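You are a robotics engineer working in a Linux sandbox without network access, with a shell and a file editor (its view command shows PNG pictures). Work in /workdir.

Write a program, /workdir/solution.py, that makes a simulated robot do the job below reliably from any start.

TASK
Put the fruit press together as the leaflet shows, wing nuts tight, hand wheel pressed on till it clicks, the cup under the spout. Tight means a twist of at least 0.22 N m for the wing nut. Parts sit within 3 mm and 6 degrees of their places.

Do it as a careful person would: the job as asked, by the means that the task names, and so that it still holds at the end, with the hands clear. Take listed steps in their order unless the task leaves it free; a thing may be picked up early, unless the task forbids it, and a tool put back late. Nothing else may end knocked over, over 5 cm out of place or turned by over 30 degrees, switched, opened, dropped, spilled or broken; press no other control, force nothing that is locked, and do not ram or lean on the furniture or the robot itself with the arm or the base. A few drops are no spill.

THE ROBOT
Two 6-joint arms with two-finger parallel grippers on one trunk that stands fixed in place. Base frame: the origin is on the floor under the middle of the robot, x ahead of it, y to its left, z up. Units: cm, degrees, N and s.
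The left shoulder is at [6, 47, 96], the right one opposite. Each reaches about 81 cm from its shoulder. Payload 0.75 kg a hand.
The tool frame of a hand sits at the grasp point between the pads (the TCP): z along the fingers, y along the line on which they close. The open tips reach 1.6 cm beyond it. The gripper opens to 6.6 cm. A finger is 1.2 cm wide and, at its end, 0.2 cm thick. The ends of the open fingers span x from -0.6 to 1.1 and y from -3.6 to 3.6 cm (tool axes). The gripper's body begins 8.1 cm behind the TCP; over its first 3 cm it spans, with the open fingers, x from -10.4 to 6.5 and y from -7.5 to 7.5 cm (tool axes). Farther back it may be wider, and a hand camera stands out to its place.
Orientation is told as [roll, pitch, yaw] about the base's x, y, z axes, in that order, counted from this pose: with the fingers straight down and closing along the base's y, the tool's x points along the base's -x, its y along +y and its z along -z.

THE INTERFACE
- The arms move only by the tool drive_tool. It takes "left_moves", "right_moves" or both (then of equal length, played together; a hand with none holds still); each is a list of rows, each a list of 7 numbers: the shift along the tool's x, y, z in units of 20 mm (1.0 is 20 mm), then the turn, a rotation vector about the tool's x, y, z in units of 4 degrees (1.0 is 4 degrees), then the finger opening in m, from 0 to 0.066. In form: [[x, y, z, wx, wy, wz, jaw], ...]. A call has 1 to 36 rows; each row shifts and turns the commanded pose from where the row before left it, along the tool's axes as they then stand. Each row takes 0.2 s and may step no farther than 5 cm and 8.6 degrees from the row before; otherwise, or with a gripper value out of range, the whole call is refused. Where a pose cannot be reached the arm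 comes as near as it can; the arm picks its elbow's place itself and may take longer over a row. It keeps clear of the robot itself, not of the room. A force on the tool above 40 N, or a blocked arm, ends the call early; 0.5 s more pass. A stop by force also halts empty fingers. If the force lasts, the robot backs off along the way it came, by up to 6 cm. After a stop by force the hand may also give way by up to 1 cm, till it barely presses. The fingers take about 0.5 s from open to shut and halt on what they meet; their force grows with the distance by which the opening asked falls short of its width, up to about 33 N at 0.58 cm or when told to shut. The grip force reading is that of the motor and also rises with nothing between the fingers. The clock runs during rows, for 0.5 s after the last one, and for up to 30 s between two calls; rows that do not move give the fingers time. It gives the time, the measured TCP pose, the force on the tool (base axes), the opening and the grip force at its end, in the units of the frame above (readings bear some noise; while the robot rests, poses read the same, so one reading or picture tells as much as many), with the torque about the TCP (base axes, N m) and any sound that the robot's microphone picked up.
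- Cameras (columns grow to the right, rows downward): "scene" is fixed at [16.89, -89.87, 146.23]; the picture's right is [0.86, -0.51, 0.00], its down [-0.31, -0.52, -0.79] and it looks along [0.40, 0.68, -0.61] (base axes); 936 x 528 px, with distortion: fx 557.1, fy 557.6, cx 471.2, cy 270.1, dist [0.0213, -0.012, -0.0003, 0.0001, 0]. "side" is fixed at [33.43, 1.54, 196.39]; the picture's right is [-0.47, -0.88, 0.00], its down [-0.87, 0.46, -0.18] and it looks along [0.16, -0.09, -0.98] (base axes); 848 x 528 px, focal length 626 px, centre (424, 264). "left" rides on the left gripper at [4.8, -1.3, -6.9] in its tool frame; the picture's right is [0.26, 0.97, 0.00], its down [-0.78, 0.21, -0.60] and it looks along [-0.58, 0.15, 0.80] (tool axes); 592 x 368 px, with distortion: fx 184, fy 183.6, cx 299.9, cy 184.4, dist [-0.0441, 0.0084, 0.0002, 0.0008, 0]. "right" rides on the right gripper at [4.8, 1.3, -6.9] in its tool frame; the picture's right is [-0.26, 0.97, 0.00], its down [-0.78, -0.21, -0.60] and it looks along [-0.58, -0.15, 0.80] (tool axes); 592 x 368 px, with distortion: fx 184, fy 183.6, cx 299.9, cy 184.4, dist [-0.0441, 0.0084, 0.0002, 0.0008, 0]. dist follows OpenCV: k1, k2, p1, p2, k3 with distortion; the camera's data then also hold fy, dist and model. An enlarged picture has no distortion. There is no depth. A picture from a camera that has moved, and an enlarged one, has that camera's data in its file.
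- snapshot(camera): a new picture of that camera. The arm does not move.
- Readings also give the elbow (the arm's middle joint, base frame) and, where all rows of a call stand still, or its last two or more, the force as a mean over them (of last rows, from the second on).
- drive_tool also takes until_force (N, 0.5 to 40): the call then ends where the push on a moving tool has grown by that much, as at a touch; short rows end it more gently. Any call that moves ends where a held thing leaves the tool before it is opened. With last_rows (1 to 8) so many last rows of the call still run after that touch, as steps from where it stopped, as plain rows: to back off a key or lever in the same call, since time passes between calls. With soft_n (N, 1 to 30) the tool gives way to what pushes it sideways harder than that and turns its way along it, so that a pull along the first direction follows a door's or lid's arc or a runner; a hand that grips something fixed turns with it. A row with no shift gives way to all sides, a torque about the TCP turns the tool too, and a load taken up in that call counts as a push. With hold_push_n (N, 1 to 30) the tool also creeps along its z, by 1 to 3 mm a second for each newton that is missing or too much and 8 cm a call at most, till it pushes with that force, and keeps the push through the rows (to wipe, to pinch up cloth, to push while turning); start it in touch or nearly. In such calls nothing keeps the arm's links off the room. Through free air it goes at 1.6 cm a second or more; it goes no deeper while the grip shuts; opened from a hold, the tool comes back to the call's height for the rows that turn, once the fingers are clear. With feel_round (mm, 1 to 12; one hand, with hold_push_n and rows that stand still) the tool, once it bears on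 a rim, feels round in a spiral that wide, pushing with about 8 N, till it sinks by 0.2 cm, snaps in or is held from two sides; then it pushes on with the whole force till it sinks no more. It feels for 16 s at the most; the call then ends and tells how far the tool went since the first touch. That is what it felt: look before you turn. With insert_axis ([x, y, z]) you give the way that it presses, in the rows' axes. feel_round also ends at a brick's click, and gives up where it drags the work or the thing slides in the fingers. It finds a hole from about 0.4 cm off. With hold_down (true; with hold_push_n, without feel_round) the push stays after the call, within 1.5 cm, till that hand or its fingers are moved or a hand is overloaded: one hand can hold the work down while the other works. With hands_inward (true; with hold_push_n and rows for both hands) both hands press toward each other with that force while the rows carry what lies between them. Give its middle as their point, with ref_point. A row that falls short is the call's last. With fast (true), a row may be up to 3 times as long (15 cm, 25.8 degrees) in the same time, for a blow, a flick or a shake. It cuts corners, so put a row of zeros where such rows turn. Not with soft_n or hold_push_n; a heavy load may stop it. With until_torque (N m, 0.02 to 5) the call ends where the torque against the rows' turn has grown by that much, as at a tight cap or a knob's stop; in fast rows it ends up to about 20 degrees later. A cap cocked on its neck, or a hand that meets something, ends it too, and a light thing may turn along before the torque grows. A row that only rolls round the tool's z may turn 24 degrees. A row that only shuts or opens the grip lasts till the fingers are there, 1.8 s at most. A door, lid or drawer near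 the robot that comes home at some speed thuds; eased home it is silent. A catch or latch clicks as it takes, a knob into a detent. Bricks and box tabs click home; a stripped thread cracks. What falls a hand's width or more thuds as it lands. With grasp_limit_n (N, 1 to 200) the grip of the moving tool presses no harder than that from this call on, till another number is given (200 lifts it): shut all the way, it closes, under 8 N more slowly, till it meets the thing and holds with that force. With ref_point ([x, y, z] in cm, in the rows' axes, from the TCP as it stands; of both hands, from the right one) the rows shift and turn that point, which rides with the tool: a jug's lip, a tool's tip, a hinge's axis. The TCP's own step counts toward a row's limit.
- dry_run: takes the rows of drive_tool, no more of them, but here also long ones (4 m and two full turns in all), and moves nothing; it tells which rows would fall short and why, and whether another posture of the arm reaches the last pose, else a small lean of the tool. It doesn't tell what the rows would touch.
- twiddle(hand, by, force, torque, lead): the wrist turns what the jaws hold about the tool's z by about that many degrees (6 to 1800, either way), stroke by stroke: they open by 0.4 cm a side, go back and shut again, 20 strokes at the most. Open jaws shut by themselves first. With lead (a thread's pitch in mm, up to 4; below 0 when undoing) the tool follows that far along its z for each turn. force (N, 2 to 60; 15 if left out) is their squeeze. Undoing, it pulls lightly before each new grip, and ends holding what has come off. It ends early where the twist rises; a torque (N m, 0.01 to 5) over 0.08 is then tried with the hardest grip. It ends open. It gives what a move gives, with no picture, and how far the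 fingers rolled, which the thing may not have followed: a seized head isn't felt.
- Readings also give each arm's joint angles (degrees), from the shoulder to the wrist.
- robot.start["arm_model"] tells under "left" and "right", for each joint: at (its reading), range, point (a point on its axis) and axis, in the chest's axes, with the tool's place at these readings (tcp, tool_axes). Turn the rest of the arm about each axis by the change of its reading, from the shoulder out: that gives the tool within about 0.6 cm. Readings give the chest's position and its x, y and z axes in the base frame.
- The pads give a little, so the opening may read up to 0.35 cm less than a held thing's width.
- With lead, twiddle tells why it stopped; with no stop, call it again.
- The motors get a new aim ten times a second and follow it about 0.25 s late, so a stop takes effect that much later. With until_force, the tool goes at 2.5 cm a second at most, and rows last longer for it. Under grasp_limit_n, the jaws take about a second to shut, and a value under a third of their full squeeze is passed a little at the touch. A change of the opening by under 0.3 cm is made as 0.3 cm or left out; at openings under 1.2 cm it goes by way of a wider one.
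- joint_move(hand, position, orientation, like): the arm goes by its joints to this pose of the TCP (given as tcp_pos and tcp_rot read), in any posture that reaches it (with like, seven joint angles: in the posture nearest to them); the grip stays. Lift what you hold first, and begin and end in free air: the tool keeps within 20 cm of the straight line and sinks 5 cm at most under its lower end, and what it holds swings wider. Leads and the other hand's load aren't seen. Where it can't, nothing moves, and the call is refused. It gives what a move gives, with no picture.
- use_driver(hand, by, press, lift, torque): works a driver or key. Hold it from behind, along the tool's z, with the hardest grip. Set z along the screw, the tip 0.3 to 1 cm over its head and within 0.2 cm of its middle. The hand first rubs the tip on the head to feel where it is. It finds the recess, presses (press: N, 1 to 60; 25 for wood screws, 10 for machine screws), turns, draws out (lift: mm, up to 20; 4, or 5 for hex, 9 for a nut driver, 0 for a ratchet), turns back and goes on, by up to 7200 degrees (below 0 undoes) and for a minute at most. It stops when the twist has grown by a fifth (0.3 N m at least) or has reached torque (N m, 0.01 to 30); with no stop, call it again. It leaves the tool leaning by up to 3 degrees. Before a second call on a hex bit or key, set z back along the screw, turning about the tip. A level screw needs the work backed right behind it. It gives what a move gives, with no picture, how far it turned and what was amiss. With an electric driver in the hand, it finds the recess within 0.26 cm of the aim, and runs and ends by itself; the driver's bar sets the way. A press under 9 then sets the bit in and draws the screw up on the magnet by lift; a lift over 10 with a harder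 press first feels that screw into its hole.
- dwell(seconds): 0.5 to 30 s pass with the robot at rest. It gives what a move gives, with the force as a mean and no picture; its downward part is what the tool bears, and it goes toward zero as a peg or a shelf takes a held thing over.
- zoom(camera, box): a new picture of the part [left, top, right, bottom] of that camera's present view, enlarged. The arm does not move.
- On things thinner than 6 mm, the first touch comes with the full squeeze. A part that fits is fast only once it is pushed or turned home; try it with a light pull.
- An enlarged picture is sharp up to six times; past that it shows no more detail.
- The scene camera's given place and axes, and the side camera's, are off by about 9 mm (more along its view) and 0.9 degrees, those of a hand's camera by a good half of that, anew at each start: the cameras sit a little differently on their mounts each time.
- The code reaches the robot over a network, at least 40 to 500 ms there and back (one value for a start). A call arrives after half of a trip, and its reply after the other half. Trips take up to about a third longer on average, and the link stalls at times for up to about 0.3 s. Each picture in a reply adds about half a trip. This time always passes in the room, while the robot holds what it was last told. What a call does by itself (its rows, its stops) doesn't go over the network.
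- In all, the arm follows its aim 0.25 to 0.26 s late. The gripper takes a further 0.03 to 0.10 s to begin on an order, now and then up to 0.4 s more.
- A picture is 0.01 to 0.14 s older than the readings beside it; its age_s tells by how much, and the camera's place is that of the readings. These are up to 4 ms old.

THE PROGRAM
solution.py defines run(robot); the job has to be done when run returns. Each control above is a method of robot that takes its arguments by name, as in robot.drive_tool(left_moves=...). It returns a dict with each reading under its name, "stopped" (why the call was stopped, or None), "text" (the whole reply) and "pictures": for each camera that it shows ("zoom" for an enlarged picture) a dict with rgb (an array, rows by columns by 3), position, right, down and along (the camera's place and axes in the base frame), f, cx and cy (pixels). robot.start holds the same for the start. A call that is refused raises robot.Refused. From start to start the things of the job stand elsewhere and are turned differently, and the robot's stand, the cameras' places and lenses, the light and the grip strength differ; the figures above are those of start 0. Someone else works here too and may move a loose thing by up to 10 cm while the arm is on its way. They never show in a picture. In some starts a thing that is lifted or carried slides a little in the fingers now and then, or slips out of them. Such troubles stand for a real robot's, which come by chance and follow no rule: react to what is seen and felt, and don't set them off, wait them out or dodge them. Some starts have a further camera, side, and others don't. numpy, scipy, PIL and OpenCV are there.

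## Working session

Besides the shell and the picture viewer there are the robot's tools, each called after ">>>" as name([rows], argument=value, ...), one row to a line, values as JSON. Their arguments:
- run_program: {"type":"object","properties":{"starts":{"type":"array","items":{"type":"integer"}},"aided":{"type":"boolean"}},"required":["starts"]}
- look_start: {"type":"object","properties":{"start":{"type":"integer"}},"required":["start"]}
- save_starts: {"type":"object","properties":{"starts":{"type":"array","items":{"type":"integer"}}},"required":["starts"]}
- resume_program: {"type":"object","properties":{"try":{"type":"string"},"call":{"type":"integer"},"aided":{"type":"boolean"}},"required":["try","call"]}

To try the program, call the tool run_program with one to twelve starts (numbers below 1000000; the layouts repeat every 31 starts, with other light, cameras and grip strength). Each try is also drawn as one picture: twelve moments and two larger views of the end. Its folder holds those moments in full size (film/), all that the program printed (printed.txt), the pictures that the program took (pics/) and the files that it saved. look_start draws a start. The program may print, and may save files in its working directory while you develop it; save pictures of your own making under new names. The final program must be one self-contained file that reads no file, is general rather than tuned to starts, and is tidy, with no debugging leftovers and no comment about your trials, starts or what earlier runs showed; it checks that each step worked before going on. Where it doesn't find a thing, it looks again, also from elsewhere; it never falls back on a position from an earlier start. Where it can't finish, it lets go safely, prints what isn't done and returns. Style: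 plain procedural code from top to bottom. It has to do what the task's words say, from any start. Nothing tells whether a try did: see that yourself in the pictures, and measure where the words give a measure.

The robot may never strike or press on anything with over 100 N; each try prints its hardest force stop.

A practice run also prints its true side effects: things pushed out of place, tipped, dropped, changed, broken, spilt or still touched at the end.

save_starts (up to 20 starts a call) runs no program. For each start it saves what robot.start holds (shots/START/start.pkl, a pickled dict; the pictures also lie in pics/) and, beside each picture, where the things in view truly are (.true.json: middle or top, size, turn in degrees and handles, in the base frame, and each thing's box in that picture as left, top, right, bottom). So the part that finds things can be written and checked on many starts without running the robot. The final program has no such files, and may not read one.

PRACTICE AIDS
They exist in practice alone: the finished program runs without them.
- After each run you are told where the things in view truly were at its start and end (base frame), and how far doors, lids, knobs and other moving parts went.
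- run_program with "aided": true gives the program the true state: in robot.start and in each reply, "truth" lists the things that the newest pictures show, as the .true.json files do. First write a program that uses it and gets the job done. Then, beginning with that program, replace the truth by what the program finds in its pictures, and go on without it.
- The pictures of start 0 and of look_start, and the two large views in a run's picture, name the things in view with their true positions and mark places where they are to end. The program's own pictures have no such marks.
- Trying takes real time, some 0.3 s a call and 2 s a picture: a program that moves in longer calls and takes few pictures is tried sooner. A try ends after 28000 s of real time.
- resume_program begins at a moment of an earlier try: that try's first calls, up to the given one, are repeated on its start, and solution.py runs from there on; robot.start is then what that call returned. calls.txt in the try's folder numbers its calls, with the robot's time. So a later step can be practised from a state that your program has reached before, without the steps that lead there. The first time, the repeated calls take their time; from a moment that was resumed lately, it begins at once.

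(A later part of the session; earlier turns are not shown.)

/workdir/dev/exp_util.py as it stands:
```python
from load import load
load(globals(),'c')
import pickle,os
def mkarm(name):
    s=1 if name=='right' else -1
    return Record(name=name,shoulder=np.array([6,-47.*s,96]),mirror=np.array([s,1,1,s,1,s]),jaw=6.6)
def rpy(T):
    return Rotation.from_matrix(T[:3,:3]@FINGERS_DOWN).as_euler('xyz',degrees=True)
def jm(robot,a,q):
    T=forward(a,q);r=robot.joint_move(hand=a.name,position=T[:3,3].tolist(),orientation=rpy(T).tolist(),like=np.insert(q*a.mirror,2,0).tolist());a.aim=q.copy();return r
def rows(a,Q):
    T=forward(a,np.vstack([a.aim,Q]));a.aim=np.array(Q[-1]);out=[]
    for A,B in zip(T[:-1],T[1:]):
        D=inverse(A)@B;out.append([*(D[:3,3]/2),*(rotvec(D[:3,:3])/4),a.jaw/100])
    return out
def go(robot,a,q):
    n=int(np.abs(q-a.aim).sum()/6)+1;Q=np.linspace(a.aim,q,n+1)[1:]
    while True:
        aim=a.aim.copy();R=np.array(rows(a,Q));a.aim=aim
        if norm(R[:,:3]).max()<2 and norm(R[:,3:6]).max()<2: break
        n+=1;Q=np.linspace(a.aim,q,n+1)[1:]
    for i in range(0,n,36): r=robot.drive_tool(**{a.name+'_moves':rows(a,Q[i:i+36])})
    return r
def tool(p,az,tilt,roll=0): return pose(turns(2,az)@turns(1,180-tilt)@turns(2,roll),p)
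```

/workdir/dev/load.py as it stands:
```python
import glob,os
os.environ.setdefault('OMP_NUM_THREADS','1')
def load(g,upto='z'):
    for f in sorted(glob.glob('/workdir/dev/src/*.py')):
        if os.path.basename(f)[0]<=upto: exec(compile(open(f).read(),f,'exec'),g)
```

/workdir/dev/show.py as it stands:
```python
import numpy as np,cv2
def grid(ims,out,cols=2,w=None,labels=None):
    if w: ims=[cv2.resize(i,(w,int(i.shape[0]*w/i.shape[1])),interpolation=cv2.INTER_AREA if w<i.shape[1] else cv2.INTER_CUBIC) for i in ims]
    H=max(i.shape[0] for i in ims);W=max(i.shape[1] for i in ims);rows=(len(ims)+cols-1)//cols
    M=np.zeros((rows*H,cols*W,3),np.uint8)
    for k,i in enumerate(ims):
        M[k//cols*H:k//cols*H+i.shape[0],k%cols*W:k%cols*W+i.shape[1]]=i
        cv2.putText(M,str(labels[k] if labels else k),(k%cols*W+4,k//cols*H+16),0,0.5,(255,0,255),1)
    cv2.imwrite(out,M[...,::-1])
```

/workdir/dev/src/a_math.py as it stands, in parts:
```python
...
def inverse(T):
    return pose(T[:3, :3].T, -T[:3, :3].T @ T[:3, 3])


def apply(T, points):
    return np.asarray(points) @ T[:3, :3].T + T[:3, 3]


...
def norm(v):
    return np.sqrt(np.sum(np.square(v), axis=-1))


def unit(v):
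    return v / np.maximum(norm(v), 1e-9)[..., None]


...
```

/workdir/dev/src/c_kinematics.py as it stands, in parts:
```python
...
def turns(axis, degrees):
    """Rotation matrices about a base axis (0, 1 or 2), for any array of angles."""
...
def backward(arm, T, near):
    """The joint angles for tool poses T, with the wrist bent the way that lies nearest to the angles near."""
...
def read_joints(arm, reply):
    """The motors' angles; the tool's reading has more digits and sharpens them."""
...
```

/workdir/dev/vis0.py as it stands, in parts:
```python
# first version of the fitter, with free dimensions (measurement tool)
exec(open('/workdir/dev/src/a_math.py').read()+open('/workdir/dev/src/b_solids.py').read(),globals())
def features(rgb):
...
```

```bash
cd /workdir; cat > solution.py <<'EOF'
import sys; sys.path.insert(0,'/workdir/dev')
from exp_util import *
PARK=np.array([0,-40,110,0,70,0.])
def run(robot):
    A=[mkarm(n) for n in ('right','left')];out=[];r=robot.start
    for a in A:
        a.aim=read_joints(a,r);jm(robot,a,a.aim);r=go(robot,a,PARK*1.0)
    clean=lambda r:{k:v for k,v in r.items() if k not in('truth','pictures','text')}
    for c in ('scene','side'): out.append((c,clean(r),robot.snapshot(camera=c)['pictures'][c]))
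    for a in A:
        s=a.mirror[0]
        for az,rad,z,tilt in ((-5,34,110,5),(5,47,110,25),(35,55,110,25),(50,42,110,5)):
            p=a.shoulder+turns(2,s*az)@[rad,0,z-96]
            r=go(robot,a,backward(a,tool(p,s*az,tilt),a.aim));r=robot.dwell(seconds=0.5)
            out.append((a.name,clean(r),robot.snapshot(camera=a.name)['pictures'][a.name]))
        r=go(robot,a,PARK*1.0)
    pickle.dump((out,robot.start['truth']),open('survey.pkl','wb'))
EOF
```

```text
(no output)
```

>>> run_program(starts=[0,1,7,8,12,17,24,30], aided=true)

```text
start 0: the program ran to its end; ended at 68 s after 33 calls; force stops 0; side effects: none; picture: runs/015_start0/film.png
truly, at the start (base frame, cm): oak stave middle [60.4, 29.7, 79.3], turned -106.0 degrees; oak stave middle [58.9, 24.7, 79.3], turned -106.0 degrees; oak stave middle [57.5, 19.7, 79.3], turned -106.0 degrees; oak stave middle [56.0, 14.7, 79.3], turned -106.0 degrees; oak stave middle [54.5, 9.8, 79.3], turned -106.0 degrees; oak stave middle [56.0, -29.6, 79.3], turned -90.0 degrees; oak stave middle [56.0, -34.8, 79.3], turned -90.0 degrees; oak stave middle [56.0, -40.0, 79.3], turned -90.0 degrees; oak stave middle [56.0, -45.2, 79.3], turned -90.0 degrees; oak stave middle [56.0, -50.4, 79.3], turned -90.0 degrees; post sleeve middle [46.7, 27.0, 77.0], turned 155.0 degrees; post sleeve middle [39.0, -11.0, 77.0], turned 52.0 degrees; strainer disc middle [41.0, 35.9, 75.5], turned 27.0 degrees; basket hoop middle [76.9, -40.5, 74.7], turned 85.0 degrees; press yoke middle [72.1, 25.0, 79.3], turned 94.0 degrees; enamel juice cup middle [41.2, 4.8, 75.9], turned -101.0 degrees
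truly, at the end (base frame, cm): oak stave middle [60.4, 29.7, 79.3], turned -106.0 degrees; oak stave middle [58.9, 24.7, 79.3], turned -106.0 degrees; oak stave middle [57.5, 19.7, 79.3], turned -106.0 degrees; oak stave middle [56.0, 14.7, 79.3], turned -106.0 degrees; oak stave middle [54.5, 9.8, 79.3], turned -106.0 degrees; oak stave middle [56.0, -29.6, 79.3], turned -90.0 degrees; oak stave middle [56.0, -34.8, 79.3], turned -90.0 degrees; oak stave middle [56.0, -40.0, 79.3], turned -90.0 degrees; oak stave middle [56.0, -45.2, 79.3], turned -90.0 degrees; oak stave middle [56.0, -50.4, 79.3], turned -90.0 degrees; post sleeve middle [46.7, 27.0, 77.0], turned 155.0 degrees; post sleeve middle [39.0, -11.0, 77.0], turned 52.0 degrees; strainer disc middle [41.0, 35.9, 75.5], turned 27.0 degrees; basket hoop middle [76.9, -40.5, 74.7], turned 85.0 degrees; press yoke middle [72.1, 25.0, 79.3], turned 94.0 degrees; enamel juice cup middle [41.2, 4.8, 75.9], turned -101.0 degrees

start 1: the program ran to its end; ended at 58 s after 32 calls; force stops 0; side effects: none; picture: runs/015_start1/film.png
truly, at the start (base frame, cm): oak stave middle [43.1, 43.2, 79.3], turned -76.0 degrees; oak stave middle [44.3, 38.1, 79.3], turned -76.0 degrees; oak stave middle [45.6, 33.1, 79.3], turned -76.0 degrees; oak stave middle [46.9, 28.0, 79.3], turned -76.0 degrees; oak stave middle [48.2, 23.0, 79.3], turned -76.0 degrees; oak stave middle [41.4, -9.6, 79.3], turned -79.0 degrees; oak stave middle [42.4, -14.7, 79.3], turned -79.0 degrees; oak stave middle [43.4, -19.8, 79.3], turned -79.0 degrees; oak stave middle [44.5, -24.9, 79.3], turned -79.0 degrees; oak stave middle [45.5, -30.0, 79.3], turned -79.0 degrees; post sleeve middle [48.2, 56.9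, 77.0], turned -134.0 degrees; post sleeve middle [32.5, -12.1, 77.0], turned 155.0 degrees; strainer disc middle [31.1, 49.4, 75.5], turned 48.0 degrees; basket hoop middle [59.4, -25.7, 74.7], turned -177.0 degrees; press yoke middle [72.6, 33.0, 79.3], turned 177.0 degrees; enamel juice cup middle [29.5, 18.2, 75.9], turned 142.0 degrees
truly, at the end (base frame, cm): oak stave middle [43.1, 43.2, 79.3], turned -76.0 degrees; oak stave middle [44.3, 38.1, 79.3], turned -76.0 degrees; oak stave middle [45.6, 33.1, 79.3], turned -76.0 degrees; oak stave middle [46.9, 28.0, 79.3], turned -76.0 degrees; oak stave middle [48.2, 23.0, 79.3], turned -76.0 degrees; oak stave middle [41.4, -9.6, 79.3], turned -79.0 degrees; oak stave middle [42.4, -14.7, 79.3], turned -79.0 degrees; oak stave middle [43.4, -19.8, 79.3], turned -79.0 degrees; oak stave middle [44.5, -24.9, 79.3], turned -79.0 degrees; oak stave middle [45.5, -30.0, 79.3], turned -79.0 degrees; post sleeve middle [48.2, 56.9, 77.0], turned -134.0 degrees; post sleeve middle [32.5, -12.1, 77.0], turned 155.0 degrees; strainer disc middle [31.1, 49.4, 75.5], turned 48.0 degrees; basket hoop middle [59.4, -25.7, 74.7], turned -177.0 degrees; press yoke middle [72.6, 33.0, 79.3], turned 177.0 degrees; enamel juice cup middle [29.5, 18.2, 75.9], turned 142.0 degrees

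start 7: the program ran to its end; ended at 60 s after 32 calls; force stops 0; side effects: none; picture: runs/015_start7/film.png
truly, at the start (base frame, cm): oak stave middle [59.5, 48.8, 79.3], turned -88.0 degrees; oak stave middle [59.7, 43.6, 79.3], turned -88.0 degrees; oak stave middle [59.9, 38.4, 79.3], turned -88.0 degrees; oak stave middle [60.1, 33.2, 79.3], turned -88.0 degrees; oak stave middle [60.3, 28.0, 79.3], turned -88.0 degrees; oak stave middle [59.2, -15.3, 79.3], turned -87.0 degrees; oak stave middle [59.5, -20.5, 79.3], turned -87.0 degrees; oak stave middle [59.8, -25.7, 79.3], turned -87.0 degrees; oak stave middle [60.2, -30.9, 79.3], turned -87.0 degrees; oak stave middle [60.5, -36.0, 79.3], turned -87.0 degrees; post sleeve middle [44.7, 16.5, 77.0], turned -101.0 degrees; post sleeve middle [62.2, -41.5, 77.0], turned -171.0 degrees; strainer disc middle [49.1, 54.4, 75.5], turned 4.0 degrees; basket hoop middle [74.1, -28.8, 74.7], turned -2.0 degrees; press yoke middle [74.6, 27.0, 79.3], turned -113.0 degrees; enamel juice cup middle [50.5, -5.1, 75.9], turned -40.0 degrees
truly, at the end (base frame, cm): oak stave middle [59.5, 48.8, 79.3], turned -88.0 degrees; oak stave middle [59.7, 43.6, 79.3], turned -88.0 degrees; oak stave middle [59.9, 38.4, 79.3], turned -88.0 degrees; oak stave middle [60.1, 33.2, 79.3], turned -88.0 degrees; oak stave middle [60.3, 28.0, 79.3], turned -88.0 degrees; oak stave middle [59.2, -15.3, 79.3], turned -87.0 degrees; oak stave middle [59.5, -20.5, 79.3], turned -87.0 degrees; oak stave middle [59.8, -25.7, 79.3], turned -87.0 degrees; oak stave middle [60.2, -30.9, 79.3], turned -87.0 degrees; oak stave middle [60.5, -36.0, 79.3], turned -87.0 degrees; post sleeve middle [44.7, 16.5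, 77.0], turned -101.0 degrees; post sleeve middle [62.2, -41.5, 77.0], turned -171.0 degrees; strainer disc middle [49.1, 54.4, 75.5], turned 4.0 degrees; basket hoop middle [74.1, -28.8, 74.7], turned -2.0 degrees; press yoke middle [74.6, 27.0, 79.3], turned -113.0 degrees; enamel juice cup middle [50.5, -5.1, 75.9], turned -40.0 degrees

start 8: the program ran to its end; ended at 73 s after 33 calls; force stops 0; side effects: none; picture: runs/015_start8/film.png
truly, at the start (base frame, cm): oak stave middle [47.1, 31.7, 79.3], turned -91.0 degrees; oak stave middle [47.0, 26.5, 79.3], turned -91.0 degrees; oak stave middle [47.0, 21.3, 79.3], turned -91.0 degrees; oak stave middle [46.9, 16.1, 79.3], turned -91.0 degrees; oak stave middle [46.8, 10.9, 79.3], turned -91.0 degrees; oak stave middle [40.7, -28.8, 79.3], turned -63.0 degrees; oak stave middle [43.0, -33.4, 79.3], turned -63.0 degrees; oak stave middle [45.4, -38.1, 79.3], turned -63.0 degrees; oak stave middle [47.8, -42.7, 79.3], turned -63.0 degrees; oak stave middle [50.1, -47.3, 79.3], turned -63.0 degrees; post sleeve middle [38.5, -4.0, 77.0], turned 82.0 degrees; post sleeve middle [33.9, -47.2, 77.0], turned 101.0 degrees; strainer disc middle [36.4, 29.2, 75.5], turned -80.0 degrees; basket hoop middle [70.7, -40.5, 74.7], turned -169.0 degrees; press yoke middle [64.9, 18.5, 79.3], turned 74.0 degrees; enamel juice cup middle [43.2, 41.2, 75.9], turned -13.0 degrees
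truly, at the end (base frame, cm): oak stave middle [47.1, 31.7, 79.3], turned -91.0 degrees; oak stave middle [47.0, 26.5, 79.3], turned -91.0 degrees; oak stave middle [47.0, 21.3, 79.3], turned -91.0 degrees; oak stave middle [46.9, 16.1, 79.3], turned -91.0 degrees; oak stave middle [46.8, 10.9, 79.3], turned -91.0 degrees; oak stave middle [40.7, -28.8, 79.3], turned -63.0 degrees; oak stave middle [43.0, -33.4, 79.3], turned -63.0 degrees; oak stave middle [45.4, -38.1, 79.3], turned -63.0 degrees; oak stave middle [47.8, -42.7, 79.3], turned -63.0 degrees; oak stave middle [50.1, -47.3, 79.3], turned -63.0 degrees; post sleeve middle [38.5, -4.0, 77.0], turned 82.0 degrees; post sleeve middle [33.9, -47.2, 77.0], turned 101.0 degrees; strainer disc middle [36.4, 29.2, 75.5], turned -80.0 degrees; basket hoop middle [70.7, -40.5, 74.7], turned -169.0 degrees; press yoke middle [64.9, 18.5, 79.3], turned 74.0 degrees; enamel juice cup middle [43.2, 41.2, 75.9], turned -13.0 degrees

start 12: the program ran to its end; ended at 64 s after 33 calls; force stops 0; side effects: none; picture: runs/015_start12/film.png
truly, at the start (base frame, cm): oak stave middle [39.8, 22.2, 79.3], turned -80.0 degrees; oak stave middle [40.8, 17.1, 79.3], turned -80.0 degrees; oak stave middle [41.7, 12.0, 79.3], turned -80.0 degrees; oak stave middle [42.6, 6.9, 79.3], turned -80.0 degrees; oak stave middle [43.5, 1.7, 79.3], turned -80.0 degrees; oak stave middle [55.1, -29.2, 79.3], turned -104.0 degrees; oak stave middle [53.8, -34.2, 79.3], turned -104.0 degrees; oak stave middle [52.5, -39.3, 79.3], turned -104.0 degrees; oak stave middle [51.2, -44.3, 79.3], turned -104.0 degrees; oak stave middle [49.9, -49.3, 79.3], turned -104.0 degrees; post sleeve middle [67.3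, -9.7, 77.0], turned 135.0 degrees; post sleeve middle [47.2, -19.0, 77.0], turned 97.0 degrees; strainer disc middle [43.3, 45.6, 75.5], turned 18.0 degrees; basket hoop middle [73.6, -47.1, 74.7], turned -129.0 degrees; press yoke middle [62.9, 16.8, 79.3], turned 81.0 degrees; enamel juice cup middle [39.3, -25.6, 75.9], turned 74.0 degrees
truly, at the end (base frame, cm): oak stave middle [39.8, 22.2, 79.3], turned -80.0 degrees; oak stave middle [40.8, 17.1, 79.3], turned -80.0 degrees; oak stave middle [41.7, 12.0, 79.3], turned -80.0 degrees; oak stave middle [42.6, 6.9, 79.3], turned -80.0 degrees; oak stave middle [43.5, 1.7, 79.3], turned -80.0 degrees; oak stave middle [55.1, -29.2, 79.3], turned -104.0 degrees; oak stave middle [53.8, -34.2, 79.3], turned -104.0 degrees; oak stave middle [52.5, -39.3, 79.3], turned -104.0 degrees; oak stave middle [51.2, -44.3, 79.3], turned -104.0 degrees; oak stave middle [49.9, -49.3, 79.3], turned -104.0 degrees; post sleeve middle [67.3, -9.7, 77.0], turned 135.0 degrees; post sleeve middle [47.2, -19.0, 77.0], turned 97.0 degrees; strainer disc middle [43.3, 45.6, 75.5], turned 18.0 degrees; basket hoop middle [73.6, -47.1, 74.7], turned -129.0 degrees; press yoke middle [62.9, 16.8, 79.3], turned 81.0 degrees; enamel juice cup middle [39.3, -25.6, 75.9], turned 74.0 degrees

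start 17: the program ran to its end; ended at 64 s after 32 calls; force stops 0; side effects: none; picture: runs/015_start17/film.png
truly, at the start (base frame, cm): oak stave middle [58.5, 48.7, 79.3], turned -80.0 degrees; oak stave middle [59.3, 43.6, 79.3], turned -80.0 degrees; oak stave middle [60.2, 38.5, 79.3], turned -80.0 degrees; oak stave middle [61.0, 33.3, 79.3], turned -80.0 degrees; oak stave middle [61.9, 28.2, 79.3], turned -80.0 degrees; oak stave middle [55.9, -18.6, 79.3], turned -89.0 degrees; oak stave middle [56.0, -23.8, 79.3], turned -89.0 degrees; oak stave middle [56.1, -29.0, 79.3], turned -89.0 degrees; oak stave middle [56.2, -34.2, 79.3], turned -89.0 degrees; oak stave middle [56.3, -39.4, 79.3], turned -89.0 degrees; post sleeve middle [52.6, 15.1, 77.0], turned -49.0 degrees; post sleeve middle [50.9, -2.2, 77.0], turned -150.0 degrees; strainer disc middle [47.2, 44.5, 75.5], turned 168.0 degrees; basket hoop middle [69.5, -36.8, 74.7], turned 175.0 degrees; press yoke middle [72.8, 30.4, 79.3], turned -92.0 degrees; enamel juice cup middle [43.9, 19.5, 75.9], turned -113.0 degrees
truly, at the end (base frame, cm): oak stave middle [58.5, 48.7, 79.3], turned -80.0 degrees; oak stave middle [59.3, 43.6, 79.3], turned -80.0 degrees; oak stave middle [60.2, 38.5, 79.3], turned -80.0 degrees; oak stave middle [61.0, 33.3, 79.3], turned -80.0 degrees; oak stave middle [61.9, 28.2, 79.3], turned -80.0 degrees; oak stave middle [55.9, -18.6, 79.3], turned -89.0 degrees; oak stave middle [56.0, -23.8, 79.3], turned -89.0 degrees; oak stave middle [56.1, -29.0, 79.3], turned -89.0 degrees; oak stave middle [56.2, -34.2, 79.3], turned -89.0 degrees; oak stave middle [56.3, -39.4, 79.3], turned -89.0 degrees; post sleeve middle [52.6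, 15.1, 77.0], turned -49.0 degrees; post sleeve middle [50.9, -2.2, 77.0], turned -150.0 degrees; strainer disc middle [47.2, 44.5, 75.5], turned 168.0 degrees; basket hoop middle [69.5, -36.8, 74.7], turned 175.0 degrees; press yoke middle [72.8, 30.4, 79.3], turned -92.0 degrees; enamel juice cup middle [43.9, 19.5, 75.9], turned -113.0 degrees

start 24: the program ran to its end; ended at 71 s after 33 calls; force stops 0; side effects: none; picture: runs/015_start24/film.png
truly, at the start (base frame, cm): oak stave middle [46.8, 39.7, 79.3], turned -73.0 degrees; oak stave middle [48.3, 34.7, 79.3], turned -73.0 degrees; oak stave middle [49.9, 29.7, 79.3], turned -73.0 degrees; oak stave middle [51.4, 24.8, 79.3], turned -73.0 degrees; oak stave middle [52.9, 19.8, 79.3], turned -73.0 degrees; oak stave middle [42.9, -15.0, 79.3], turned -92.0 degrees; oak stave middle [42.7, -20.1, 79.3], turned -92.0 degrees; oak stave middle [42.5, -25.3, 79.3], turned -92.0 degrees; oak stave middle [42.3, -30.5, 79.3], turned -92.0 degrees; oak stave middle [42.1, -35.7, 79.3], turned -92.0 degrees; post sleeve middle [30.8, 30.0, 77.0], turned 165.0 degrees; post sleeve middle [29.5, 10.4, 77.0], turned -160.0 degrees; strainer disc middle [36.3, 45.8, 75.5], turned 2.0 degrees; basket hoop middle [56.7, -22.2, 74.7], turned -113.0 degrees; press yoke middle [67.0, 37.6, 79.3], turned -68.0 degrees; enamel juice cup middle [33.4, 22.0, 75.9], turned 28.0 degrees
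truly, at the end (base frame, cm): oak stave middle [46.8, 39.7, 79.3], turned -73.0 degrees; oak stave middle [48.3, 34.7, 79.3], turned -73.0 degrees; oak stave middle [49.9, 29.7, 79.3], turned -73.0 degrees; oak stave middle [51.4, 24.8, 79.3], turned -73.0 degrees; oak stave middle [52.9, 19.8, 79.3], turned -73.0 degrees; oak stave middle [42.9, -15.0, 79.3], turned -92.0 degrees; oak stave middle [42.7, -20.1, 79.3], turned -92.0 degrees; oak stave middle [42.5, -25.3, 79.3], turned -92.0 degrees; oak stave middle [42.3, -30.5, 79.3], turned -92.0 degrees; oak stave middle [42.1, -35.7, 79.3], turned -92.0 degrees; post sleeve middle [30.8, 30.0, 77.0], turned 165.0 degrees; post sleeve middle [29.5, 10.4, 77.0], turned -160.0 degrees; strainer disc middle [36.3, 45.8, 75.5], turned 2.0 degrees; basket hoop middle [56.7, -22.2, 74.7], turned -113.0 degrees; press yoke middle [67.0, 37.6, 79.3], turned -68.0 degrees; enamel juice cup middle [33.4, 22.0, 75.9], turned 28.0 degrees

start 30: the program ran to its end; ended at 67 s after 33 calls; force stops 0; side effects: none; picture: runs/015_start30/film.png
truly, at the start (base frame, cm): oak stave middle [43.8, 38.8, 79.3], turned -87.0 degrees; oak stave middle [44.1, 33.6, 79.3], turned -87.0 degrees; oak stave middle [44.3, 28.5, 79.3], turned -87.0 degrees; oak stave middle [44.5, 23.3, 79.3], turned -87.0 degrees; oak stave middle [44.8, 18.1, 79.3], turned -87.0 degrees; oak stave middle [43.1, -22.7, 79.3], turned -91.0 degrees; oak stave middle [43.0, -27.9, 79.3], turned -91.0 degrees; oak stave middle [42.9, -33.1, 79.3], turned -91.0 degrees; oak stave middle [42.9, -38.3, 79.3], turned -91.0 degrees; oak stave middle [42.8, -43.5, 79.3], turned -91.0 degrees; post sleeve middle [38.3, -8.8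, 77.0], turned 138.0 degrees; post sleeve middle [46.1, -15.1, 77.0], turned -146.0 degrees; strainer disc middle [32.8, 53.9, 75.5], turned 16.0 degrees; basket hoop middle [57.6, -33.0, 74.7], turned -74.0 degrees; press yoke middle [59.0, 37.4, 79.3], turned 73.0 degrees; enamel juice cup middle [31.0, 13.6, 75.9], turned 89.0 degrees
truly, at the end (base frame, cm): oak stave middle [43.8, 38.8, 79.3], turned -87.0 degrees; oak stave middle [44.1, 33.6, 79.3], turned -87.0 degrees; oak stave middle [44.3, 28.5, 79.3], turned -87.0 degrees; oak stave middle [44.5, 23.3, 79.3], turned -87.0 degrees; oak stave middle [44.8, 18.1, 79.3], turned -87.0 degrees; oak stave middle [43.1, -22.7, 79.3], turned -91.0 degrees; oak stave middle [43.0, -27.9, 79.3], turned -91.0 degrees; oak stave middle [42.9, -33.1, 79.3], turned -91.0 degrees; oak stave middle [42.9, -38.3, 79.3], turned -91.0 degrees; oak stave middle [42.8, -43.5, 79.3], turned -91.0 degrees; post sleeve middle [38.3, -8.8, 77.0], turned 138.0 degrees; post sleeve middle [46.1, -15.1, 77.0], turned -146.0 degrees; strainer disc middle [32.8, 53.9, 75.5], turned 16.0 degrees; basket hoop middle [57.6, -33.0, 74.7], turned -74.0 degrees; press yoke middle [59.0, 37.4, 79.3], turned 73.0 degrees; enamel juice cup middle [31.0, 13.6, 75.9], turned 89.0 degrees
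```

```bash
cd /workdir/dev; export OMP_NUM_THREADS=1; python -c "
import pickle
from show import grid
o,t=pickle.load(open('../runs/015_start12/survey.pkl','rb'))
grid([p['rgb'] for c,r,p in o[2:]]+[o[0][2]['rgb']],'/tmp/m.png',cols=3,w=592)
"
```

```text
(no output)
```

View /tmp/m.png

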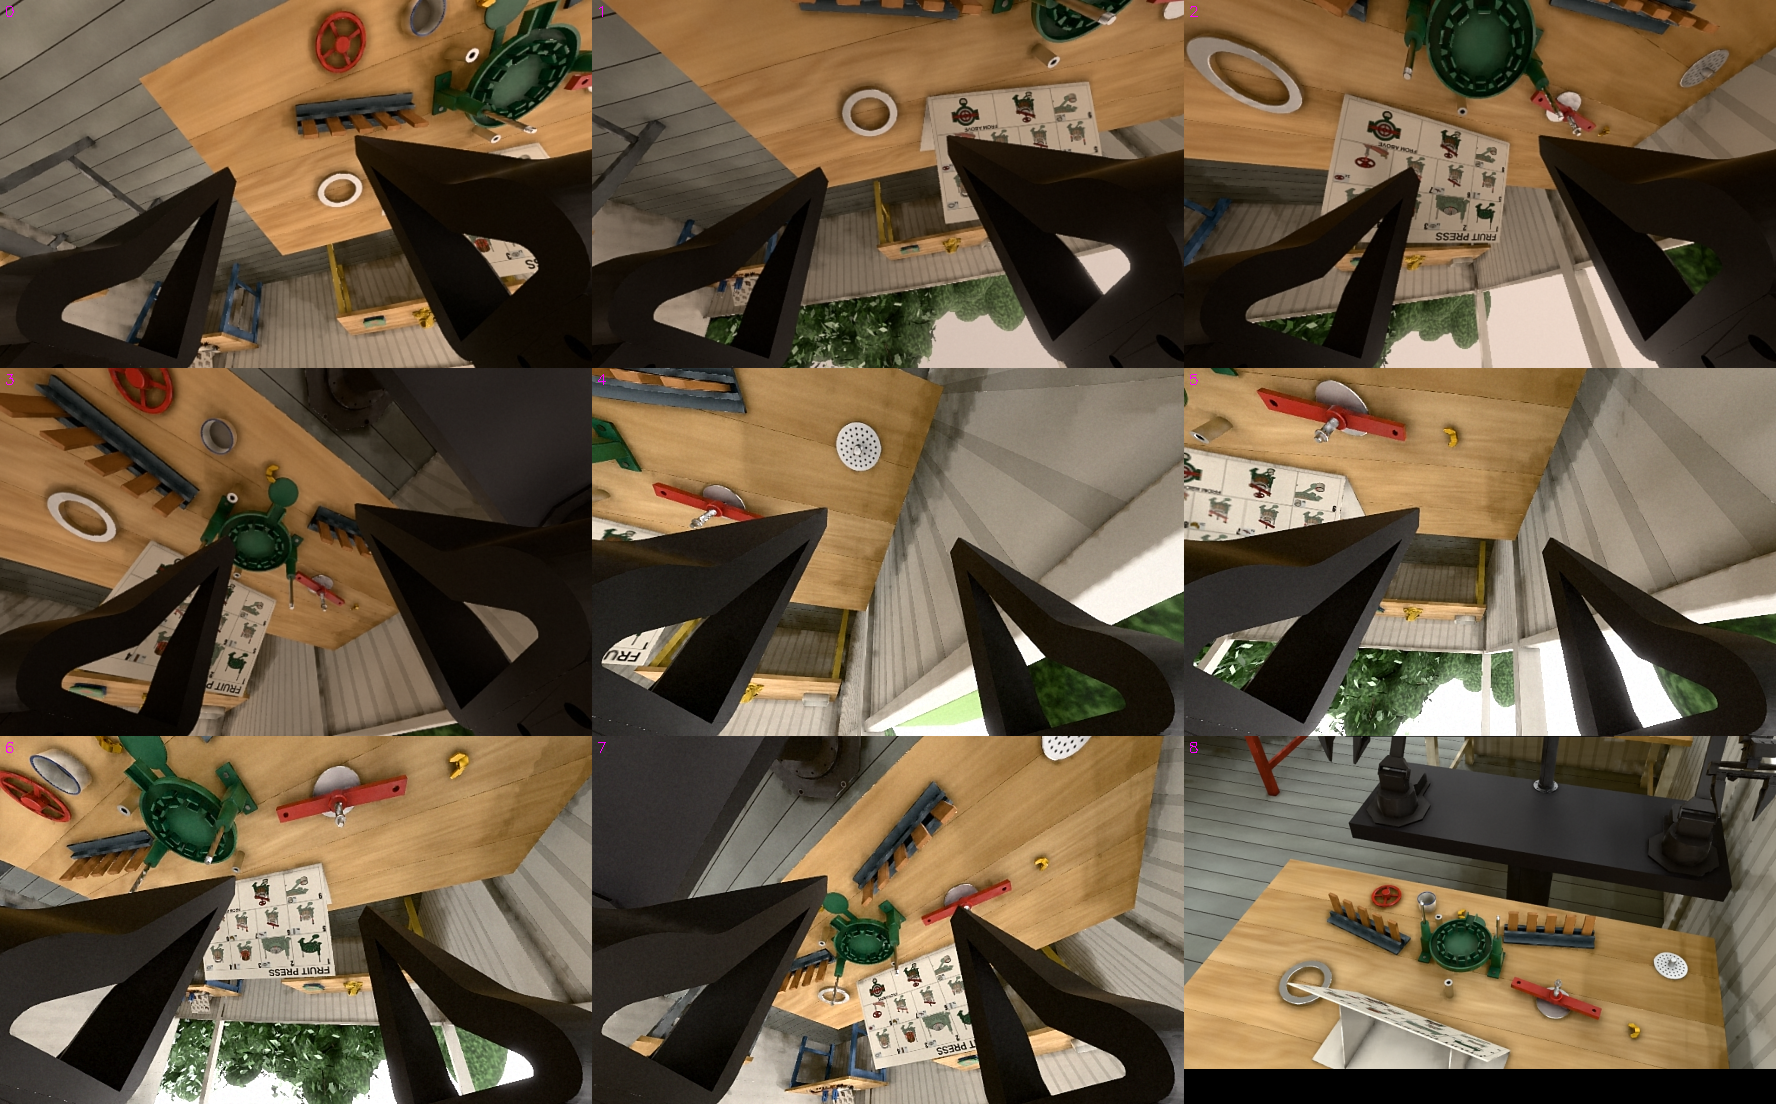

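```bash
cd /workdir/dev; cp src/b_solids.py b_solids_old.py; sed -i "s#open('/workdir/dev/src/b_solids.py')#open('/workdir/dev/b_solids_old.py')#" vis0.py
cat > src/b_solids.py <<'EOF'


# ---------------------------------------------------------------- solid models
# A model is a set of convex solids and upright drums. Its marks are what a camera can see of it: rows
# of point, direction and flank. A mark with a flank lies that far beside a drum's axis, on its outline.

def spaced(a, b, step):
    n = max(2, int(round(norm(b - a) / step)))
    return a + np.outer((np.arange(n) + 0.5) / n, b - a)


def line(a, b, flanks=(0.0, 0.0)):
    a, b = np.array(a, float), np.array(b, float)
    points = spaced(a, b, 0.2)
    return Record(marks=np.c_[points, np.tile(unit(b - a), (len(points), 1)), np.linspace(*flanks, len(points))])


def circle(r, z, x=0.0, y=0.0):
    a = np.linspace(0, 2 * np.pi, int(10 * np.pi * r), endpoint=False)
    return Record(marks=np.c_[x + r * np.cos(a), y + r * np.sin(a), z + 0 * a, -np.sin(a), np.cos(a), 0 * a, 0 * a])


def loft(low, high, marked=True):
    """The convex solid between two matching polygons of up to six corners."""
    low, high = np.array(low, float), np.array(high, float)
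    corners = np.vstack([low, high])
    ahead_low, ahead_high = np.roll(low, -1, 0), np.roll(high, -1, 0)
    ends = [np.cross(face[1] - face[0], face[2] - face[1]) for face in (low, high)]
    normals = unit(np.vstack([ends, np.cross(ahead_high - low, high - ahead_low)]))
    normals *= np.sign(np.sum(normals * (np.vstack([low[0], high[0], low]) - corners.mean(0)), 1))[:, None]
    edges = list(zip(np.vstack([low, high, low]), np.vstack([ahead_low, ahead_high, high])))
    return Record(planes=np.resize(np.c_[normals, (normals @ corners.T).max(1)], (8, 4)), corners=corners,
                  skin=np.vstack([corners] + [spaced(a, b, 0.7) for a, b in edges]),
                  marks=np.vstack([line(a, b).marks for a, b in edges]) if marked else np.zeros((0, 7)))


def prism(outline, z0, z1, place=np.eye(4), marked=True):
    return loft(*[apply(place, [(x, y, z) for x, y in outline]) for z in (z0, z1)], marked)


def box(x0, x1, y0, y1, z0, z1, place=np.eye(4), marked=True):
    return prism([(x0, y0), (x1, y0), (x1, y1), (x0, y1)], z0, z1, place, marked)


def drum(r, z0, z1, x=0.0, y=0.0, bore=0.0, r_top=None, marked=True):
    """An upright cylinder, cone or tube."""
    r_top = r_top or r
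    edges = [circle(r, z0, x, y), circle(r_top, z1, x, y)] + [circle(bore, z, x, y) for z in (z0, z1)]
    if z1 - z0 > 0.45:
        edges += [line((x, y, z0), (x, y, z1), (side * r, side * r_top)) for side in (1, -1)]
    rings = [circle(max(r, r_top), z, x, y) for z in np.linspace(z0, z1, 2 + int((z1 - z0) / max(r, 0.7)))]
    return Record(drum=[x, y, z0, z1, r, r_top, bore], skin=np.vstack([c.marks[::2, :3] for c in rings]),
                  marks=np.vstack([e.marks for e in edges]) if marked else np.zeros((0, 7)))


def model(*solids, **traits):
    convex = [s for s in solids if hasattr(s, 'planes')]
    m = Record(planes=np.array([s.planes for s in convex]).reshape(-1, 8, 4),
               middles=np.array([s.corners.mean(0) for s in convex]).reshape(-1, 3),
               radii=np.array([norm(s.corners - s.corners.mean(0)).max() for s in convex]),
               drums=np.array([s.drum for s in solids if hasattr(s, 'drum')]).reshape(-1, 7),
               skin=np.vstack([s.skin for s in solids if hasattr(s, 'skin')]), **traits)
    marks = np.vstack([s.marks for s in solids])
    marks = marks[(distance(m, marks[:, :3]) > -0.03) | (marks[:, 6] != 0)]
    m.marks = marks[np.random.default_rng(0).permutation(len(marks))]
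    m.low, m.high = m.skin.min(0), m.skin.max(0)
    m.middle = (m.low + m.high) / 2
    m.radius = norm(m.skin - m.middle).max()
    return m


def distance(m, points):
    """Signed distance from points (in the model's frame) to the model."""
    d = np.full(len(points), np.inf)
    if len(m.planes):
        flat = m.planes.reshape(-1, 4)
        d = (flat[:, :3] @ points.T - flat[:, 3:]).reshape(len(m.planes), 8, len(points)).max(1).min(0)
    if len(m.drums):
        x, y, z0, z1, r0, r1, bore = m.drums.T[:, :, None]
        r = np.hypot(points[:, 0] - x, points[:, 1] - y)
        side = np.maximum(r - np.maximum(r0, r1), np.where(bore > 0, bore - r, -np.inf))
        end = np.maximum(z0 - points[:, 2], points[:, 2] - z1)
        both = np.hypot(np.maximum(side, 0), np.maximum(end, 0)) + np.minimum(np.maximum(side, end), 0)
        d = np.minimum(d, both.min(0))
    return d


def clearance(shapes, others, enough):
    """The least distance between two lists of (model, pose), counted up to enough."""
    least = enough
    for a, A in shapes:
        for b, B in others:
            T = inverse(B) @ A
            middle = apply(T, a.middle)
            if norm(middle - np.clip(middle, b.low, b.high)) > a.radius + least:
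                continue
            for m, points in ((b, apply(T, a.skin)), (a, apply(inverse(T), b.skin))):
                points = points[np.all((points > m.low - enough) & (points < m.high + enough), 1)]
                if len(points):
                    least = min(least, distance(m, points).min())
    return least


def blocks(m, eye, points):
    """Which lines of sight from eye to points (in the model's frame) the model cuts."""
    length = norm(points - eye)
    rays = (points - eye) / length[:, None]
    hidden = np.zeros(len(points), bool)
    if len(m.planes):
        to = m.middles - eye
        i, j = np.nonzero(np.sum(to ** 2, 1) - (rays @ to.T) ** 2 < m.radii ** 2)
        slope = np.einsum('nkc,nc->nk', m.planes[j, :, :3], rays[i])
        t = (m.planes[:, :, 3] - m.planes[:, :, :3] @ eye)[j] / np.where(np.abs(slope) < 1e-9, 1e-9, slope)
        enter = np.maximum(np.where(slope <= -1e-9, t, -np.inf).max(1), 0)
        leave = np.minimum(np.where(slope > -1e-9, t, np.inf).min(1), length[i])
        hidden[i[leave - enter > 0.04]] = True
    if len(m.drums):
        x, y, z0, z1, r0, r1, bore = m.drums.T[:, :, None]
        flat = rays[:, 0] ** 2 + rays[:, 1] ** 2 + 1e-12
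        nearest = ((x - eye[0]) * rays[:, 0] + (y - eye[1]) * rays[:, 1]) / flat
        miss = (x - eye[0]) ** 2 + (y - eye[1]) ** 2 - nearest ** 2 * flat
        rise = np.where(np.abs(rays[:, 2]) < 1e-9, 1e-9, rays[:, 2])
        t0, t1 = (z0 - eye[2]) / rise, (z1 - eye[2]) / rise
        enter, leave = np.maximum(np.minimum(t0, t1), 0), np.minimum(np.maximum(t0, t1), length)
        inside = []
        for r in (np.minimum(r0, r1) - 0.01, bore):
            half = np.sqrt(np.maximum(r ** 2 - miss, 0) / flat)
            inside.append(np.maximum(np.minimum(leave, nearest + half) - np.maximum(enter, nearest - half), 0))
        hidden |= (inside[0] - inside[1] > 0.04).any(0)
    return hidden


def hidden_by(shapes, eye, points):
    hidden = np.zeros(len(points), bool)
    rays = unit(points - eye)
    for m, T in shapes:
        near = ~hidden & (norm(np.cross(apply(T, m.middle) - eye, rays)) < m.radius)
        if near.any():
            hidden[near] = blocks(m, apply(inverse(T), eye), apply(inverse(T), points[near]))
    return hidden


def seen_from(marks, eye):
    """Where the marks lie for an eye (or an array of eyes) in the model's frame."""
    points, along, flank = marks[:, :3], marks[:, 3:6], marks[:, 6:]
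    back = eye[..., None, :] - points
    back = back - along * np.sum(back * along, -1, keepdims=True)
    near = np.minimum(np.abs(flank) / np.maximum(norm(back), 1e-6)[..., None], 1)
    back = unit(back)
    return points + np.abs(flank) * near * back + flank * np.sqrt(1 - near ** 2) * np.cross(along, back)
EOF
python - <<'EOF'
import pickle
for f in ('m2.pkl','m3.pkl'):
    try:
        d=pickle.load(open(f,'rb'))
        p=d if isinstance(d,dict) else d[0]
        print(f,type(d),{k:round(float(v),3) for k,v in p.items()} if f=='m2.pkl' else {k:round(float(v),3) for k,v in p.items() if k[0] in 'nwh'})
    except Exception as e: print(f,e)
o,t=pickle.load(open('../runs/015_start12/survey.pkl','rb'))
print(o[3][1]); print({k:v for k,v in o[3][2].items() if k!='rgb'})
EOF
```

```text
m2.pkl <class 'tuple'> {'tr': 8.483, 'tb': 8.073, 'tz0': 5.283, 'fz': 5.534, 'tz1': 6.79, 'wz': 7.449, 'wi0': 4.624, 'wi1': 4.9, 'wo0': 6.15, 'wo1': 6.45, 'wl': 0.85, 'd0': 5.407, 'd1': 6.281, 'dw0': 0.222, 'dw1': 0.503, 'dz': 7.379, 'py': 9.793, 'pr': 0.396, 'pz': 20.123, 'cz': 11.785, 'cr0': 1.291, 'cr1': 1.092, 'lz': 6.601, 'lx': 1.29, 'ly': 1.325, 'fx': 4.291, 'fy': 1.561, 'fh': 0.599, 'padx': -12.187, 'padr': 3.481, 'padz': 0.234, 'sw': 0.867, 'spx': -11.164, 'spy': 1.483, 'spi': 1.05, 'spz': 6.66, 'bx': 3.096, 'bz': 0.959, 'yl': 11.368, 'yw': 1.289, 'yz0': 2.213, 'yz1': 3.538, 'yr': 1.587, 'yb0': 2.179, 'yb1': 4.155, 'plr': 4.468, 'plz': 0.5, 'sr': 0.633, 'coz0': 8.919, 'coz1': 9.3, 'cor': 0.898, 'pinr': 0.473, 'pinz': 10.6, 'yh': 0.459, 'ho': 6.599, 'hi': 4.759, 'hz': 1.5, 'str': 4.409, 'stz': 0.201, 'kr': 0.791, 'kz': 3.0, 'slr': 1.001, 'slb': 0.44, 'slz': 6.0, 'cur': 2.592, 'cub': 2.466, 'cuz': 3.8, 'wr': 4.428, 'wb': 3.692, 'w0': 0.516, 'w1': 1.204, 'whr': 1.277, 'whz': 2.721,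 'wsw': 0.333, 'ws0': 0.954, 'ws1': 1.081, 'sx': 1.327, 'sy': 0.453, 'sz': 9.0, 'rl': 12.757, 'rw': 3.376, 'rz': 0.701, 'rr0': 0.634, 'rr1': 1.472, 'rrz': 2.529, 'nr': 0.8, 'nb': 0.4, 'nz': 1.05, 'nt': 0.2, 'n1x': 0.75, 'n1z': 0.05, 'n2x': 1.75, 'n2z': 0.8, 'n3x': 1.9, 'n3z': 2.0, 'n4x': 1.5, 'n4z': 2.15, 'n5x': 0.75, 'n5z': 1.0}
m3.pkl 'int' object is not subscriptable
{'stopped': None, 't': 25.9, 'left_tcp_pos': [32.33, 46.88, 117.26], 'left_tcp_rot': [-0.2, -39.1, 0.0], 'left_ft_force': [0.8, -1.5, 2.0], 'left_mean force': [1.17, -0.98, 1.9], 'left_ft_torque': [-0.02, 0.05, 0.03], 'left_finger_gap': 6.6, 'left_finger_force': 0.1, 'left_joint angles': [0.3, -39.7, 0.0, 110.5, 0.0, 70.1, 0.2], 'left_elbow': [-8.61, 47.09, 122.92], 'right_tcp_pos': [52.46, -43.06, 108.86], 'right_tcp_rot': [-0.1, -23.1, 4.9], 'right_ft_force': [-6.1, -0.6, -3.7], 'right_mean force': [-5.64, -0.92, -3.28], 'right_ft_torque': [0.0, 0.08, 0.05], 'right_finger_gap': 6.6, 'right_finger_force': 0.0, 'right_joint angles': [4.9, 5.6, 0.0, 80.6, -0.1, 70.7, -0.1], 'right_elbow': [14.79, -46.2, 125.3], 'chest position': [-0.01, -0.01, 95.99], 'chest axes': [[1.0, 0.0, 0.0], [0.0, 1.0, 0.0], [0.0, 0.0, 1.0]]}
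{'position': array([ 45.33, -42.39, 113.27]), 'right': array([0.1522, 0.9835, 0.0985]), 'down': array([ 0.4946, -0.162 ,  0.8539]), 'along': array([ 0.8557, -0.0812, -0.511 ]), 'f': 184.0, 'cx': 299.9, 'cy': 184.4, 'fy': 183.6, 'dist': array([-0.0441,  0.0084,  0.0002,  0.0008,  0.    ]), 'model': 'radial', 'age_s': 0.097}
```

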